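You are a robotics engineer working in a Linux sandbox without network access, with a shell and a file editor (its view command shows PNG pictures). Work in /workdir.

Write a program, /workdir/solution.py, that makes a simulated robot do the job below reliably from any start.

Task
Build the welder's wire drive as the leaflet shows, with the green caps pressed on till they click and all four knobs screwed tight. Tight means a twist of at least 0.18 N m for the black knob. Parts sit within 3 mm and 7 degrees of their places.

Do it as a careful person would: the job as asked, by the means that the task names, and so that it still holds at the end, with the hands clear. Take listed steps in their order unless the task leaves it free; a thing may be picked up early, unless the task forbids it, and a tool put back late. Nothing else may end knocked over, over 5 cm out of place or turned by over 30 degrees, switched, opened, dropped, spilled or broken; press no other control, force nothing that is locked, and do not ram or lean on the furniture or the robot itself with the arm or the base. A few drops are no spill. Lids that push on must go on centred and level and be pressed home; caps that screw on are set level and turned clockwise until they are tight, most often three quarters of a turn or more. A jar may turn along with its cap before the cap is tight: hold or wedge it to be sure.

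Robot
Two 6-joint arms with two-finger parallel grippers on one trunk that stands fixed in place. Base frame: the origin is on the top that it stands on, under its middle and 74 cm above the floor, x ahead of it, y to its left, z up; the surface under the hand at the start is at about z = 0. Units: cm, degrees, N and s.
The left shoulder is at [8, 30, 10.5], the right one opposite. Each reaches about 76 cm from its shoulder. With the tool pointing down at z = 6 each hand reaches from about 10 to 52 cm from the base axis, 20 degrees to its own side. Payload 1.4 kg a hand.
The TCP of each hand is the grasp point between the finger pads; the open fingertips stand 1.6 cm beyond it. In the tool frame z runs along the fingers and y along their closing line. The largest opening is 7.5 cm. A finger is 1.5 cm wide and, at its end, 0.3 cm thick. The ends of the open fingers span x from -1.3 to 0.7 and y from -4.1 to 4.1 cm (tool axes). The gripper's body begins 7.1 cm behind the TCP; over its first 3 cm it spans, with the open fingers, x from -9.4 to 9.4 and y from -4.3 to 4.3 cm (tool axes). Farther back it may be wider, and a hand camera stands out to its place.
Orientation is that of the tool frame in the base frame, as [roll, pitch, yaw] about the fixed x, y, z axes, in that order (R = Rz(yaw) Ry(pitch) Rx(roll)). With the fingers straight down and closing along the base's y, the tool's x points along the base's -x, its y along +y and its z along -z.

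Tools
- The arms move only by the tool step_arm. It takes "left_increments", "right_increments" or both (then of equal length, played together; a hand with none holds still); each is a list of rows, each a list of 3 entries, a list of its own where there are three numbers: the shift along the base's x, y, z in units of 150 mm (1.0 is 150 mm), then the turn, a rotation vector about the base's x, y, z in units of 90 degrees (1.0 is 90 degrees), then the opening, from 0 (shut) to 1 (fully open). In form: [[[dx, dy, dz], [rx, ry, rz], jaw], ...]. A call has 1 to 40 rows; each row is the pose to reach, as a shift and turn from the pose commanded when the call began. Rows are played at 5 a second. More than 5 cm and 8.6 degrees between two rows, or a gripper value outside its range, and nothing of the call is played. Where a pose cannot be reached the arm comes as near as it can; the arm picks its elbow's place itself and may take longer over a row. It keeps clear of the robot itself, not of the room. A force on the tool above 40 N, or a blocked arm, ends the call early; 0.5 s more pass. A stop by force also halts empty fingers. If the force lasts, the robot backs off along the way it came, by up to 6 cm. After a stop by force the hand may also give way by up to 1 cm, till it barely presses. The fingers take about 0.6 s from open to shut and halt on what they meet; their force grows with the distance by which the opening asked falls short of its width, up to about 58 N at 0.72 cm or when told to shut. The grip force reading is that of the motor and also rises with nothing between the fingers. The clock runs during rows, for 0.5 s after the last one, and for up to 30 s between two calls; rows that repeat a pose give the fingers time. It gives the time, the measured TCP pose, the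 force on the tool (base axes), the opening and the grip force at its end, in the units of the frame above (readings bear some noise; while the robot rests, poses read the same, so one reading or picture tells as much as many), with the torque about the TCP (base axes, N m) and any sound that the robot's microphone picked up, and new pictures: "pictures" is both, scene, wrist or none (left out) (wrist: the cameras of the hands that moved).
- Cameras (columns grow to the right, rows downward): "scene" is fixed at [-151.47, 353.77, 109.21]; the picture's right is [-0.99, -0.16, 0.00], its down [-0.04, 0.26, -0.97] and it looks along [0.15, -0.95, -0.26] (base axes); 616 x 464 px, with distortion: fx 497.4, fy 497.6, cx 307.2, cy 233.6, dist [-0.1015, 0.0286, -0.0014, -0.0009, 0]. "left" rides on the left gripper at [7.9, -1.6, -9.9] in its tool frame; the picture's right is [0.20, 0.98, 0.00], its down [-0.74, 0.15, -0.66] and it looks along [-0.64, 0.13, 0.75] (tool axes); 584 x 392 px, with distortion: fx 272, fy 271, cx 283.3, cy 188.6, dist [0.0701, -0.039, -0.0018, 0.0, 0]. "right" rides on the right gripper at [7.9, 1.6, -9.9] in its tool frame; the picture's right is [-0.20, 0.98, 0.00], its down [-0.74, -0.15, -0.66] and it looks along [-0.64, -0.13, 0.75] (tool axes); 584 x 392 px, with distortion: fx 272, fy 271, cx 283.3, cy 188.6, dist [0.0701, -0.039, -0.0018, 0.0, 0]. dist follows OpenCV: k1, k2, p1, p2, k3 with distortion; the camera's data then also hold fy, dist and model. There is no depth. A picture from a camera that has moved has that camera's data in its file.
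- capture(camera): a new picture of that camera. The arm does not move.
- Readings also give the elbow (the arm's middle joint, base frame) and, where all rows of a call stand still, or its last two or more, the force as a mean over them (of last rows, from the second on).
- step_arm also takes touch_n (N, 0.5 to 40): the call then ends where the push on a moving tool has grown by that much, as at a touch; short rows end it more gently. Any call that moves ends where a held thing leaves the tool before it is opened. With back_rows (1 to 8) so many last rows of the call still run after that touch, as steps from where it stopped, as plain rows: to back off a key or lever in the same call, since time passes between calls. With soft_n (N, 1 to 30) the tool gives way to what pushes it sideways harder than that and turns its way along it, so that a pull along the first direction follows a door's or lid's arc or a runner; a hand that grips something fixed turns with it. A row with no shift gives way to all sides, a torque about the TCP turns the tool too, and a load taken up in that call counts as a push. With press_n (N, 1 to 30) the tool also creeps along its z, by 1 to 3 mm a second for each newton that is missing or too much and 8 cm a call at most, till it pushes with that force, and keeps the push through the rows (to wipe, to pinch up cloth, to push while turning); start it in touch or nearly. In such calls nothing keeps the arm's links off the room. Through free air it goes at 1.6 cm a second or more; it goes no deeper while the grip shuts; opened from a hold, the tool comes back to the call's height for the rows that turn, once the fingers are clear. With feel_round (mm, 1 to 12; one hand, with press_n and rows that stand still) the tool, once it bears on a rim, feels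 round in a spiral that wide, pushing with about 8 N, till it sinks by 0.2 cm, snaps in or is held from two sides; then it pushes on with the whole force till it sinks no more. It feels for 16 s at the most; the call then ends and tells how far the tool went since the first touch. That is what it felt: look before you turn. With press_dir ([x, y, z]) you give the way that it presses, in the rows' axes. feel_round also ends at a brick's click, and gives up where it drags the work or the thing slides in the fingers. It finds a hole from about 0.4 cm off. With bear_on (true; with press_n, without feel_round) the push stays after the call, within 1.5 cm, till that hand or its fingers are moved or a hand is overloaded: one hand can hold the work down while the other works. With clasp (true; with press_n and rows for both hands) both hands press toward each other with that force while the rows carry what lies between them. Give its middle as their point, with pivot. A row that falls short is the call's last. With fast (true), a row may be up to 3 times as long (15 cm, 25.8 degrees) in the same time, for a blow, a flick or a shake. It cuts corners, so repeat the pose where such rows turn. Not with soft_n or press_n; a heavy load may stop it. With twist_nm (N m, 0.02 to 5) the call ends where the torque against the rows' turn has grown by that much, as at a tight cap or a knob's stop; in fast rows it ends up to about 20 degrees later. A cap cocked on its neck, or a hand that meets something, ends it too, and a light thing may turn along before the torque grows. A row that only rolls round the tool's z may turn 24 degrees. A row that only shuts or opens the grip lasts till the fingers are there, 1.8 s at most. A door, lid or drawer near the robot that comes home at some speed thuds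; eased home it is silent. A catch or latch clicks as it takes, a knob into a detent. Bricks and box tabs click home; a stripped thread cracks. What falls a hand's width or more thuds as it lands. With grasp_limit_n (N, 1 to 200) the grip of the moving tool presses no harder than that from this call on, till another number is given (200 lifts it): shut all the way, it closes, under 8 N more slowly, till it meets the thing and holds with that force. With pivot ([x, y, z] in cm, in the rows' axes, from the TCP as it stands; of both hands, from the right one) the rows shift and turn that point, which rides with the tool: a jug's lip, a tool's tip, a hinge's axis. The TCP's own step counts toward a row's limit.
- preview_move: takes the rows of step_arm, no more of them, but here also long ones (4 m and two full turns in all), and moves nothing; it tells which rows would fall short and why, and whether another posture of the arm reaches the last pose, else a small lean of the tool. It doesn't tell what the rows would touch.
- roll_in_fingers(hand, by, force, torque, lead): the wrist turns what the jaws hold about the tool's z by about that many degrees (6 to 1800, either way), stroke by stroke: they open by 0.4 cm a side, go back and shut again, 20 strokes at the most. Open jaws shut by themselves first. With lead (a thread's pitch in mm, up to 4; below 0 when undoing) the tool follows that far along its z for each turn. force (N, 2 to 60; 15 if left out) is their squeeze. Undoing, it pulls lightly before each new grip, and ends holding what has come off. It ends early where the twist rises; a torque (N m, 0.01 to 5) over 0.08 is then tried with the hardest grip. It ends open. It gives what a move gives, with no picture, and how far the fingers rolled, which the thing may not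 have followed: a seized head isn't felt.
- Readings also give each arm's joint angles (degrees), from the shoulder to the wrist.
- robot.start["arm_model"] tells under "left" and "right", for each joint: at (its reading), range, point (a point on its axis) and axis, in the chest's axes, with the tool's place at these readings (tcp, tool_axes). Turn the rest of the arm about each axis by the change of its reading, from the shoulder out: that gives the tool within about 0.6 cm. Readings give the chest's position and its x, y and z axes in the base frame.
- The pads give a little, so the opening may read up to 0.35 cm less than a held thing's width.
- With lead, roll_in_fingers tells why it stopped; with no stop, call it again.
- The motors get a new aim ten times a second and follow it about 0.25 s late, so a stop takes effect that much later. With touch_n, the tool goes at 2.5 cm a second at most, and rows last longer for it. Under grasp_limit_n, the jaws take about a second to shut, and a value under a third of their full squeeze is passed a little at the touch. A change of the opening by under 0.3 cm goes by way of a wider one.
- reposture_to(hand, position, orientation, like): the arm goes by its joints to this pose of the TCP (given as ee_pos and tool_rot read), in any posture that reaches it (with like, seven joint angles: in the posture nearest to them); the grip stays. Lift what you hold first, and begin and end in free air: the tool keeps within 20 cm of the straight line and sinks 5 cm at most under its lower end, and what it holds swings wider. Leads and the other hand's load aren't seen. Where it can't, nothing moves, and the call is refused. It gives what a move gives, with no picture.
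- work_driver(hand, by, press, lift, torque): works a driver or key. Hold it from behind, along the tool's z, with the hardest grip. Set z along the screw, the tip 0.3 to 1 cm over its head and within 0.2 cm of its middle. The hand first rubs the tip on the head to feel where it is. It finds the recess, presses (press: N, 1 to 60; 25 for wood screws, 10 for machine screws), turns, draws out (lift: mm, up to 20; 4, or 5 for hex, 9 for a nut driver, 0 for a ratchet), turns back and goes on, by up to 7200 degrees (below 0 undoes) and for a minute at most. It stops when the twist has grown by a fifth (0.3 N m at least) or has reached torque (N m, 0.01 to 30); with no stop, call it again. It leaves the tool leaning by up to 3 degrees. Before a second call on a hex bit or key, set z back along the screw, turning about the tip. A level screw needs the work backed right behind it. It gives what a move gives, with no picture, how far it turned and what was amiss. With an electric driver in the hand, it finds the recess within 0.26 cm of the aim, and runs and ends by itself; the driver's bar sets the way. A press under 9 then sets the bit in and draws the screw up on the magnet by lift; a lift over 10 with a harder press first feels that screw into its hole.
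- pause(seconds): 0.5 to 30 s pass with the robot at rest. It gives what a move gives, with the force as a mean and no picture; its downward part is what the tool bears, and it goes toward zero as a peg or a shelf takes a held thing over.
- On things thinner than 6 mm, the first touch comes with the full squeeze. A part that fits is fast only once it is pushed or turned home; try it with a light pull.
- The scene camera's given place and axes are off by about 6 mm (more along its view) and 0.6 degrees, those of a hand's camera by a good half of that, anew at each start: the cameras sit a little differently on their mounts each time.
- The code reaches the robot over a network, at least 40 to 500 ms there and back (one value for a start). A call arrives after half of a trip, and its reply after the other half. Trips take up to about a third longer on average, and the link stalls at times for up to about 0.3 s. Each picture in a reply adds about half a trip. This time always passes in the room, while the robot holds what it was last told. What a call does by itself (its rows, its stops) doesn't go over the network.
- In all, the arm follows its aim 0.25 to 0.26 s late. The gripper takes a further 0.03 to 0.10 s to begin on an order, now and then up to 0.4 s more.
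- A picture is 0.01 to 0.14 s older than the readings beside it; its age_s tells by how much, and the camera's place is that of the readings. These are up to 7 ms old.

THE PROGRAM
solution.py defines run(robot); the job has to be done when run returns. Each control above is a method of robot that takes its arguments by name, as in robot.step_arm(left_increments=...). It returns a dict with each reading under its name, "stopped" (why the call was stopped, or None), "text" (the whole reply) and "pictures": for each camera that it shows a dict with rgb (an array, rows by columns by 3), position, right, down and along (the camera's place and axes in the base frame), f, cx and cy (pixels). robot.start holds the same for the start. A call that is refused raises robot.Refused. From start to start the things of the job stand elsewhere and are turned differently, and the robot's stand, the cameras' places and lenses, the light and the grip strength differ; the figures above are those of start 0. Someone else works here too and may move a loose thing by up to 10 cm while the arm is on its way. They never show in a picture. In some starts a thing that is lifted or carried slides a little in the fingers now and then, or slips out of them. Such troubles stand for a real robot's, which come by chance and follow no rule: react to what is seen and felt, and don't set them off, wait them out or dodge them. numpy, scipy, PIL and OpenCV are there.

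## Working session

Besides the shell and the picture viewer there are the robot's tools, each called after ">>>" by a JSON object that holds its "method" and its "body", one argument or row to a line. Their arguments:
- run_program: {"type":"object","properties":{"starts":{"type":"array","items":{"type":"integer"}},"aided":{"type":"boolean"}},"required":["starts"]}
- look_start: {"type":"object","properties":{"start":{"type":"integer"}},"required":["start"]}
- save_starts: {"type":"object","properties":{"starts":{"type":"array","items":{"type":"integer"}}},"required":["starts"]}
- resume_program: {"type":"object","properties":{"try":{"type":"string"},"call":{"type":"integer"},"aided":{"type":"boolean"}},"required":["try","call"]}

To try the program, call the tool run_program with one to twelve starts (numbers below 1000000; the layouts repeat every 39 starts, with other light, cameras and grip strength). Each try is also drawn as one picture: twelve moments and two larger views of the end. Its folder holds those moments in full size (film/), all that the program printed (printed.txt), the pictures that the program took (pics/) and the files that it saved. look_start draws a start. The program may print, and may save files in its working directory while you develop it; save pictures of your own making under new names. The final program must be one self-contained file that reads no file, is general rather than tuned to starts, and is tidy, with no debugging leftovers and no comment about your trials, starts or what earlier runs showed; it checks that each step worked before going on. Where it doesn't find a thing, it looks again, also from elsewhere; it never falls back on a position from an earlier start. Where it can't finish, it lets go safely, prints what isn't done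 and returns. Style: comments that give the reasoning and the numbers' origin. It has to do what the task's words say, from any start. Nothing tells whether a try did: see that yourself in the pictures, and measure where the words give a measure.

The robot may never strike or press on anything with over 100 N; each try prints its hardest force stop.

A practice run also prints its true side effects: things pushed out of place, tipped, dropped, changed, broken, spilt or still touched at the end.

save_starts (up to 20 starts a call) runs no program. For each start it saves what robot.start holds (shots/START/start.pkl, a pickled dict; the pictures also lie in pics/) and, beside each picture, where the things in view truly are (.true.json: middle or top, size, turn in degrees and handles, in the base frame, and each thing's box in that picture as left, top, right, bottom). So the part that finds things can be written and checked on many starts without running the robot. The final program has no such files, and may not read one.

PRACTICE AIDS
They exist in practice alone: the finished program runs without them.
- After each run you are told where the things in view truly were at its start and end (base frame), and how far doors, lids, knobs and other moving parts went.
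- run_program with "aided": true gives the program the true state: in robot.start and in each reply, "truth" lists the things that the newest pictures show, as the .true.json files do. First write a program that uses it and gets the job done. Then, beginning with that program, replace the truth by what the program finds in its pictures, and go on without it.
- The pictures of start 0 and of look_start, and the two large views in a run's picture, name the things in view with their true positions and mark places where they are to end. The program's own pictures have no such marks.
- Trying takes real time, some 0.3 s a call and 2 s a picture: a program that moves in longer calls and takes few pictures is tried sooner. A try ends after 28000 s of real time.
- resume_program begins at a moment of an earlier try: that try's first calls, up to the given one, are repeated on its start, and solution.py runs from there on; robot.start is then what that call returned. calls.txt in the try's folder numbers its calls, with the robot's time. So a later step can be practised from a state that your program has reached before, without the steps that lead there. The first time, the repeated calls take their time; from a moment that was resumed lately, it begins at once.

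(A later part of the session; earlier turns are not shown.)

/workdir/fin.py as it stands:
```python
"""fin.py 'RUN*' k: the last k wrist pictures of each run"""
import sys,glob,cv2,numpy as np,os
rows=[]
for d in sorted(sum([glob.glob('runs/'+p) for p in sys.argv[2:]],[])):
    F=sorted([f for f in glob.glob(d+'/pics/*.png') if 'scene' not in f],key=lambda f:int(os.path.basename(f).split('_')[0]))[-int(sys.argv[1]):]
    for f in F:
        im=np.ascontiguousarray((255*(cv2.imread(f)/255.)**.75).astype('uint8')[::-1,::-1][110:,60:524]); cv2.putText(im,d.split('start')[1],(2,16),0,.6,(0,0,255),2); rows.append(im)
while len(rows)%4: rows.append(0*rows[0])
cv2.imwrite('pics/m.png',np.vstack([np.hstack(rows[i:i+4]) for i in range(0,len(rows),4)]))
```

>>> {"method": "run_program", "body": {
  "starts": [234,240,241,243]
}}

```text
start 234: the program ran to its end; ended at 2070 s after 1166 calls; force stops 0; side effects: none; picture: runs/051_start234/film.png
truly, at the start (base frame, cm): white drive gear middle [8.5, 10.4, 0.6], turned -82.0 degrees; blue pressure arm middle [8.9, 44.4, 1.7], turned -110.0 degrees; red tensioner middle [52.1, 42.8, 1.0], turned -75.0 degrees; yellow wire guide middle [40.8, 56.1, 1.4], turned 104.0 degrees; blue pressure arm middle [44.6, -23.5, 1.7], turned 12.0 degrees; brass pinion middle [29.0, 51.7, 1.9], turned -30.0 degrees; black knob middle [49.2, 55.6, 0.9], turned -47.0 degrees; drive parts board middle [34.5, 40.0, 0.5], turned -90.0 degrees; red tape gun middle [50.9, -35.0, 2.9], turned 0.0 degrees; wire drive body middle [33.5, 15.0, 4.9], turned -90.0 degrees; drive parts board middle [33.8, -9.3, 0.5], turned -91.0 degrees; leaflet middle [62.9, 9.6, 13.3], turned -91.0 degrees; push-on nozzle middle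 [29.5, 38.0, -22.5], turned -90.0 degrees; contact tip box middle [53.5, 70.0, 1.4], turned -90.0 degrees; brown carton back wall middle [36.5, -26.5, -31.9], turned to 178.0 degrees (shut 90.0, open 0.0); brown carton back top flap middle [44.6, -26.5, -31.9], turned to 0.0 degrees (shut 90.0, open 0.0)
truly, at the end (base frame, cm): white drive gear middle [29.3, 18.6, 6.8], turned 0.0 degrees; grooved steel roller middle [29.3, 11.4, 8.0], turned -86.0 degrees; blue pressure arm middle [34.3, 21.1, 7.9], turned -125.0 degrees; red tensioner middle [36.8, 18.6, 7.2], turned -90.0 degrees; black pressure roller middle [32.6, 18.7, 8.0], turned -180.0 degrees; yellow wire guide middle [31.1, 22.6, 7.6], turned -90.0 degrees; white drive gear middle [29.2, 11.4, 6.8], turned -42.0 degrees; grooved steel roller middle [29.2, 18.6, 8.0], turned 101.0 degrees; blue pressure arm middle [34.2, 8.9, 7.9], turned 125.0 degrees; red tensioner middle [36.8, 11.4, 7.2], turned -90.0 degrees; black pressure roller middle [32.5, 11.2, 8.0], turned -137.0 degrees; yellow wire guide middle [31.2, 7.4, 7.6], turned 91.0 degrees; brass pinion middle [26.7, 15.0, 7.4], turned -80.0 degrees; orange middle guide middle [31.2, 15.0, 7.6], turned -89.0 degrees; green axle cap middle [32.6, 18.7, 9.4], turned -159.0 degrees; black knob middle [29.3, 18.6, 9.6], turned -75.0 degrees
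truly, parts that move: brown carton back wall turns from 90 (shut) to 0 (open) degrees: 178 at the start, 178 to 178 on the way, 178 at the end; brown carton back top flap turns from 90 (shut) to 0 (open) degrees: 0 at the start, 0 to 0 on the way, 0 at the end; brown carton left top flap turns from 90 (shut) to 0 (open) degrees: 0 at the start, 0 to 0 on the way, 0 at the end; brown carton left wall turns from 90 (shut) to 0 (open) degrees: 2 at the start, 2 to 2 on the way, 2 at the end; brown carton back bottom flap turns from 90 (shut) to 0 (open) degrees: 0 at the start, 0 to 0 on the way, 0 at the end; brown carton left bottom flap turns from 90 (shut) to 0 (open) degrees: 0 at the start, 0 to 0 on the way, 0 at the end; brown carton front bottom flap turns from 90 (shut) to 0 (open) degrees: 0 at the start, 0 to 0 on the way, 0 at the end
Setback: the pinion is not in the fingers as it should be.
The pinion has slipped out of the fingers.
Setback: the roller does not go in.
A knob is tight: 0.48 N m after 6.0 turns.
A knob is tight: 0.33 N m after 6.1 turns.
Setback: the knob is not where it was.
A knob is tight: 0.29 N m after 6.1 turns.
A knob is tight: 0.37 N m after 6.0 turns.
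The wire drive is built.

start 240: the program ran to its end; ended at 1902 s after 1000 calls; force stops 0; side effects: none; picture: runs/051_start240/film.png
truly, at the start (base frame, cm): white drive gear middle [32.3, 25.1, 1.5], turned -127.0 degrees; grooved steel roller middle [34.0, 46.6, 0.6], turned 93.0 degrees; blue pressure arm middle [52.3, 28.6, 1.7], turned 37.0 degrees; red tensioner middle [16.3, 40.0, 1.0], turned -36.0 degrees; yellow wire guide middle [39.0, 34.3, 2.3], turned 118.0 degrees; grooved steel roller middle [38.6, -22.5, 1.5], turned 101.0 degrees; blue pressure arm middle [46.6, -16.2, 2.6], turned 76.0 degrees; black pressure roller middle [54.1, -26.9, 0.6], turned 49.0 degrees; brass pinion middle [57.0, 43.4, 1.2], turned 26.0 degrees; green axle cap middle [46.3, -28.3, 1.6], turned -90.0 degrees; black knob middle [44.8, -35.1, 0.9], turned -148.0 degrees; drive parts board middle [34.5, 30.0, 0.5], turned -90.0 degrees; drive parts board middle [34.5, -20.0, 0.5], turned -90.0 degrees; red tape gun middle [50.9, -45.0, 2.9], turned 0.0 degrees; wire drive body middle [33.5, 5.0, 4.9], turned -90.0 degrees; contact tip box middle [53.5, 60.0, 1.4], turned -90.0 degrees
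truly, at the end (base frame, cm): white drive gear middle [29.2, 8.6, 6.8], turned 105.0 degrees; grooved steel roller middle [29.2, 8.6, 8.0], turned -15.0 degrees; blue pressure arm middle [34.3, 11.0, 7.9], turned -120.0 degrees; red tensioner middle [36.9, 1.4, 7.2], turned -90.0 degrees; black pressure roller middle [32.9, 8.5, 8.0], turned -45.0 degrees; yellow wire guide middle [31.2, 12.6, 7.6], turned -90.0 degrees; white drive gear middle [29.3, 1.4, 6.8], turned 0.0 degrees; grooved steel roller middle [29.3, 1.4, 8.0], turned 160.0 degrees; blue pressure arm middle [34.3, -1.0, 7.9], turned 124.0 degrees; red tensioner middle [36.8, 8.6, 7.2], turned -89.0 degrees; black pressure roller middle [32.7, 1.3, 8.0], turned 63.0 degrees; yellow wire guide middle [31.2, -2.6, 7.6], turned 90.0 degrees; brass pinion middle [26.8, 5.1, 7.4], turned -28.0 degrees; orange middle guide middle [31.2, 5.0, 7.6], turned -90.0 degrees; green axle cap middle [32.9, 8.5, 9.4], turned 10.0 degrees; black knob middle [29.3, 1.4, 9.6], turned 45.0 degrees
truly, parts that move: brown carton left bottom flap turns from 90 (shut) to 0 (open) degrees: 0 at the start, 0 to 0 on the way, 0 at the end; brown carton front bottom flap turns from 90 (shut) to 0 (open) degrees: 0 at the start, 0 to 0 on the way, 0 at the end; brown carton left wall turns from 90 (shut) to 0 (open) degrees: 2 at the start, 2 to 2 on the way, 2 at the end; brown carton back bottom flap turns from 90 (shut) to 0 (open) degrees: 0 at the start, 0 to 0 on the way, 0 at the end; brown carton left top flap turns from 90 (shut) to 0 (open) degrees: 0 at the start, 0 to 0 on the way, 0 at the end
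Setback: the gear is not where it was.
Setback: the tensioner is not in the fingers as it should be.
The tensioner has slipped out of the fingers.
Setback: the orange is not where it was.
A knob is tight: 0.32 N m after 6.0 turns.
A knob is tight: 0.29 N m after 6.1 turns.
A knob is tight: 0.51 N m after 6.0 turns.
A knob is tight: 0.38 N m after 6.1 turns.
The wire drive is built.

start 241: the program ran to its end; ended at 1875 s after 1132 calls; force stops 0; side effects: none; picture: runs/051_start241/film.png
truly, at the start (base frame, cm): white drive gear middle [28.0, 11.9, 1.5], turned 178.0 degrees; grooved steel roller middle [31.0, 37.4, 0.6], turned -123.0 degrees; blue pressure arm middle [42.3, 11.1, 2.6], turned -107.0 degrees; red tensioner middle [21.8, 36.4, 1.0], turned 103.0 degrees; black pressure roller middle [35.6, 21.7, 1.5], turned -161.0 degrees; white drive gear middle [37.6, -30.4, 1.5], turned 83.0 degrees; blue pressure arm middle [29.6, -39.4, 2.6], turned -77.0 degrees; red tensioner middle [42.1, -45.2, 1.0], turned 108.0 degrees; black pressure roller middle [29.1, -46.8, 0.6], turned -99.0 degrees; brass pinion middle [39.8, 30.5, 2.1], turned -13.0 degrees; orange middle guide middle [49.4, -23.6, 0.6], turned 94.0 degrees; black knob middle [34.6, -36.1, 1.8], turned 73.0 degrees; drive parts board middle [34.1, -29.1, 0.5], turned -89.0 degrees; drive parts board middle [34.5, 20.0, 0.5], turned -90.0 degrees; contact tip box middle [53.5, 50.0, 1.4], turned -90.0 degrees; wire drive body middle [33.5, -5.0, 4.9], turned -90.0 degrees
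truly, at the end (base frame, cm): white drive gear middle [29.2, -1.4, 6.8], turned -179.0 degrees; grooved steel roller middle [29.2, -1.4, 8.0], turned 174.0 degrees; blue pressure arm middle [34.4, 1.1, 7.9], turned -121.0 degrees; red tensioner middle [36.8, -1.4, 7.2], turned -90.0 degrees; black pressure roller middle [32.9, -1.3, 8.0], turned 175.0 degrees; yellow wire guide middle [31.2, 2.6, 7.6], turned -90.0 degrees; white drive gear middle [29.3, -8.6, 6.8], turned -165.0 degrees; grooved steel roller middle [29.3, -8.6, 8.0], turned -120.0 degrees; blue pressure arm middle [34.3, -11.1, 7.9], turned 124.0 degrees; red tensioner middle [36.8, -8.6, 7.2], turned -91.0 degrees; black pressure roller middle [32.7, -8.7, 8.0], turned -41.0 degrees; yellow wire guide middle [31.2, -12.6, 7.6], turned 88.0 degrees; brass pinion middle [26.7, -5.0, 7.4], turned -77.0 degrees; orange middle guide middle [31.2, -5.0, 7.6], turned -90.0 degrees; green axle cap middle [32.7, -8.7, 9.4], turned 39.0 degrees; black knob middle [35.7, 3.2, 9.5], turned 42.0 degrees
truly, parts that move: brown carton back top flap turns from 90 (shut) to 0 (open) degrees: 0 at the start, 0 to 0 on the way, 0 at the end; brown carton back wall turns from 90 (shut) to 0 (open) degrees: 178 at the start, 178 to 178 on the way, 178 at the end; brown carton back bottom flap turns from 90 (shut) to 0 (open) degrees: 0 at the start, 0 to 0 on the way, 0 at the end; brown carton left bottom flap turns from 90 (shut) to 0 (open) degrees: 0 at the start, 0 to 0 on the way, 0 at the end; brown carton left wall turns from 90 (shut) to 0 (open) degrees: 2 at the start, 2 to 2 on the way, 2 at the end; brown carton left top flap turns from 90 (shut) to 0 (open) degrees: 0 at the start, 0 to 0 on the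 way, 0 at the end
Setback: the steel cannot be put in as it is held.
A knob is tight: 0.31 N m after 6.1 turns.
A knob is tight: 0.33 N m after 6.0 turns.
A knob is tight: 0.31 N m after 6.0 turns.
A knob is tight: 0.31 N m after 5.9 turns.
The wire drive is built.

start 243: the program ran to its end; ended at 1850 s after 1099 calls; force stops 0; side effects: none; picture: runs/051_start243/film.png
truly, at the start (base frame, cm): white drive gear middle [15.1, 18.0, 0.6], turned -166.0 degrees; grooved steel roller middle [35.7, 1.2, 1.5], turned 124.0 degrees; blue pressure arm middle [41.6, 16.2, 2.6], turned 34.0 degrees; red tensioner middle [46.0, -5.5, 1.0], turned -14.0 degrees; black pressure roller middle [20.8, 20.3, 1.5], turned -178.0 degrees; yellow wire guide middle [51.9, 12.1, 1.4], turned -52.0 degrees; white drive gear middle [18.7, -19.6, 0.6], turned -27.0 degrees; grooved steel roller middle [40.6, -46.9, 1.5], turned 97.0 degrees; blue pressure arm middle [43.4, -31.7, 2.6], turned -54.0 degrees; red tensioner middle [52.0, -45.5, 1.0], turned -21.0 degrees; brass pinion middle [18.6, 6.6, 1.2], turned -135.0 degrees; orange middle guide middle [39.8, -53.6, 1.4], turned 77.0 degrees; green axle cap middle [50.5, 20.7, 0.8], turned -88.0 degrees; black knob middle [33.0, 13.4, 1.8], turned 118.0 degrees; black knob middle [49.2, 27.2, 0.9], turned -48.0 degrees; green axle cap middle [22.9, -30.4, 1.6], turned -78.0 degrees
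truly, at the end (base frame, cm): white drive gear middle [29.3, -11.4, 6.8], turned 135.0 degrees; grooved steel roller middle [29.3, -11.4, 8.0], turned 81.0 degrees; blue pressure arm middle [34.3, -8.9, 7.9], turned -124.0 degrees; red tensioner middle [36.8, -18.6, 7.2], turned -91.0 degrees; black pressure roller middle [32.7, -11.2, 8.0], turned 122.0 degrees; yellow wire guide middle [31.2, -7.4, 7.6], turned -90.0 degrees; white drive gear middle [29.4, -18.6, 6.8], turned 121.0 degrees; grooved steel roller middle [29.3, -18.6, 8.0], turned 129.0 degrees; blue pressure arm middle [34.3, -21.0, 7.9], turned 123.0 degrees; red tensioner middle [36.8, -11.4, 7.2], turned -90.0 degrees; black pressure roller middle [32.8, -18.5, 8.0], turned 63.0 degrees; yellow wire guide middle [31.2, -22.6, 7.6], turned 89.0 degrees; brass pinion middle [26.8, -15.0, 7.4], turned -171.0 degrees; orange middle guide middle [31.2, -15.0, 7.6], turned -90.0 degrees; green axle cap middle [32.7, -11.3, 9.4], turned 145.0 degrees; black knob middle [35.7, -6.8, 9.5], turned 83.0 degrees
Setback: no free way for the right arm.
Setback: no free way for the right arm.
A knob is tight: 0.48 N m after 6.0 turns.
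A knob is tight: 0.41 N m after 6.1 turns.
A knob is tight: 0.33 N m after 6.1 turns.
A knob is tight: 0.40 N m after 6.1 turns.
The wire drive is built.
```

```bash
cd /workdir && cmp solution.py runs/051_start243/solution.py && echo same && python fin.py 4 051_start234 051_start240 051_start241 051_start243; grep -c LOST runs/050_*/log.txt; diff -r src_050 src && echo "same sources as run 050"
```

```text
same
runs/050_start236/log.txt:0
runs/050_start245/log.txt:0
runs/050_start257/log.txt:0
runs/050_start263/log.txt:0
runs/050_start264/log.txt:0
runs/050_start266/log.txt:0
same sources as run 050
```

View /workdir/pics/m.png

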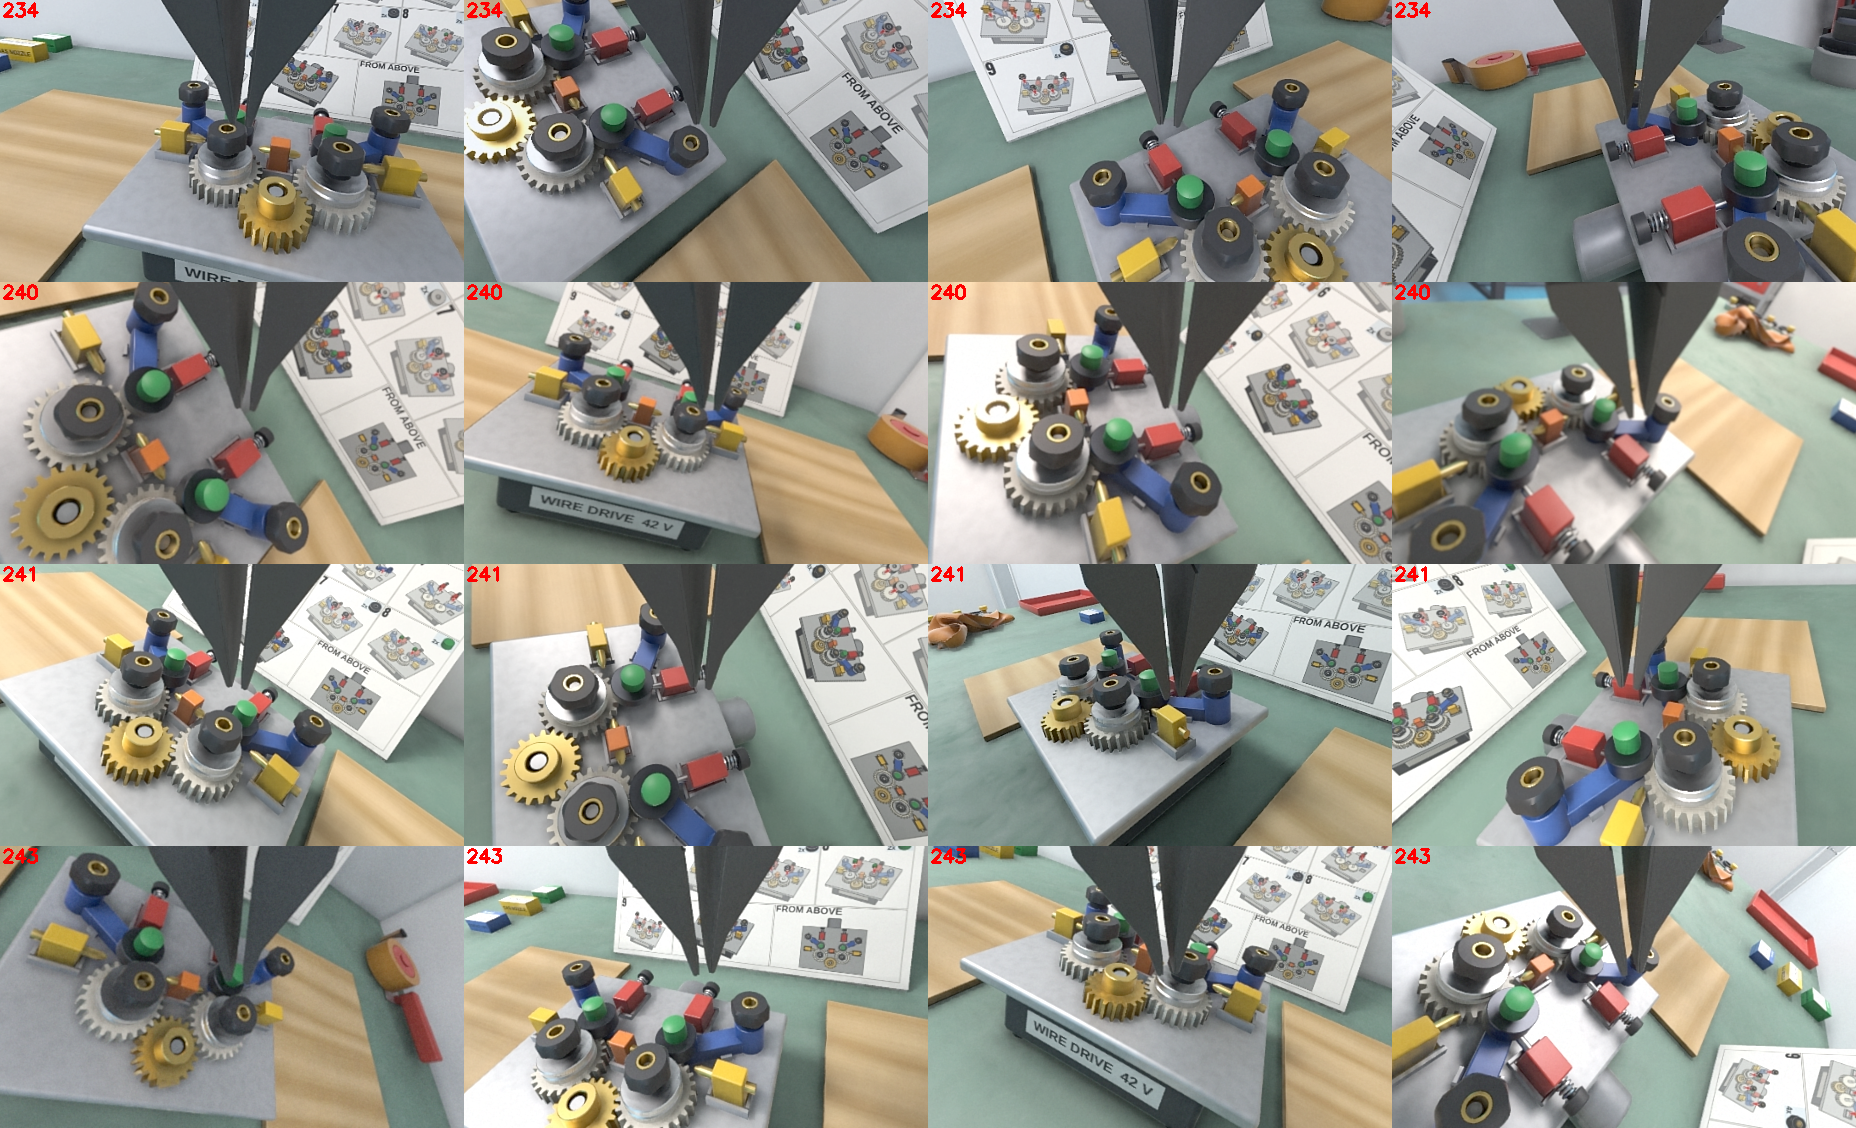

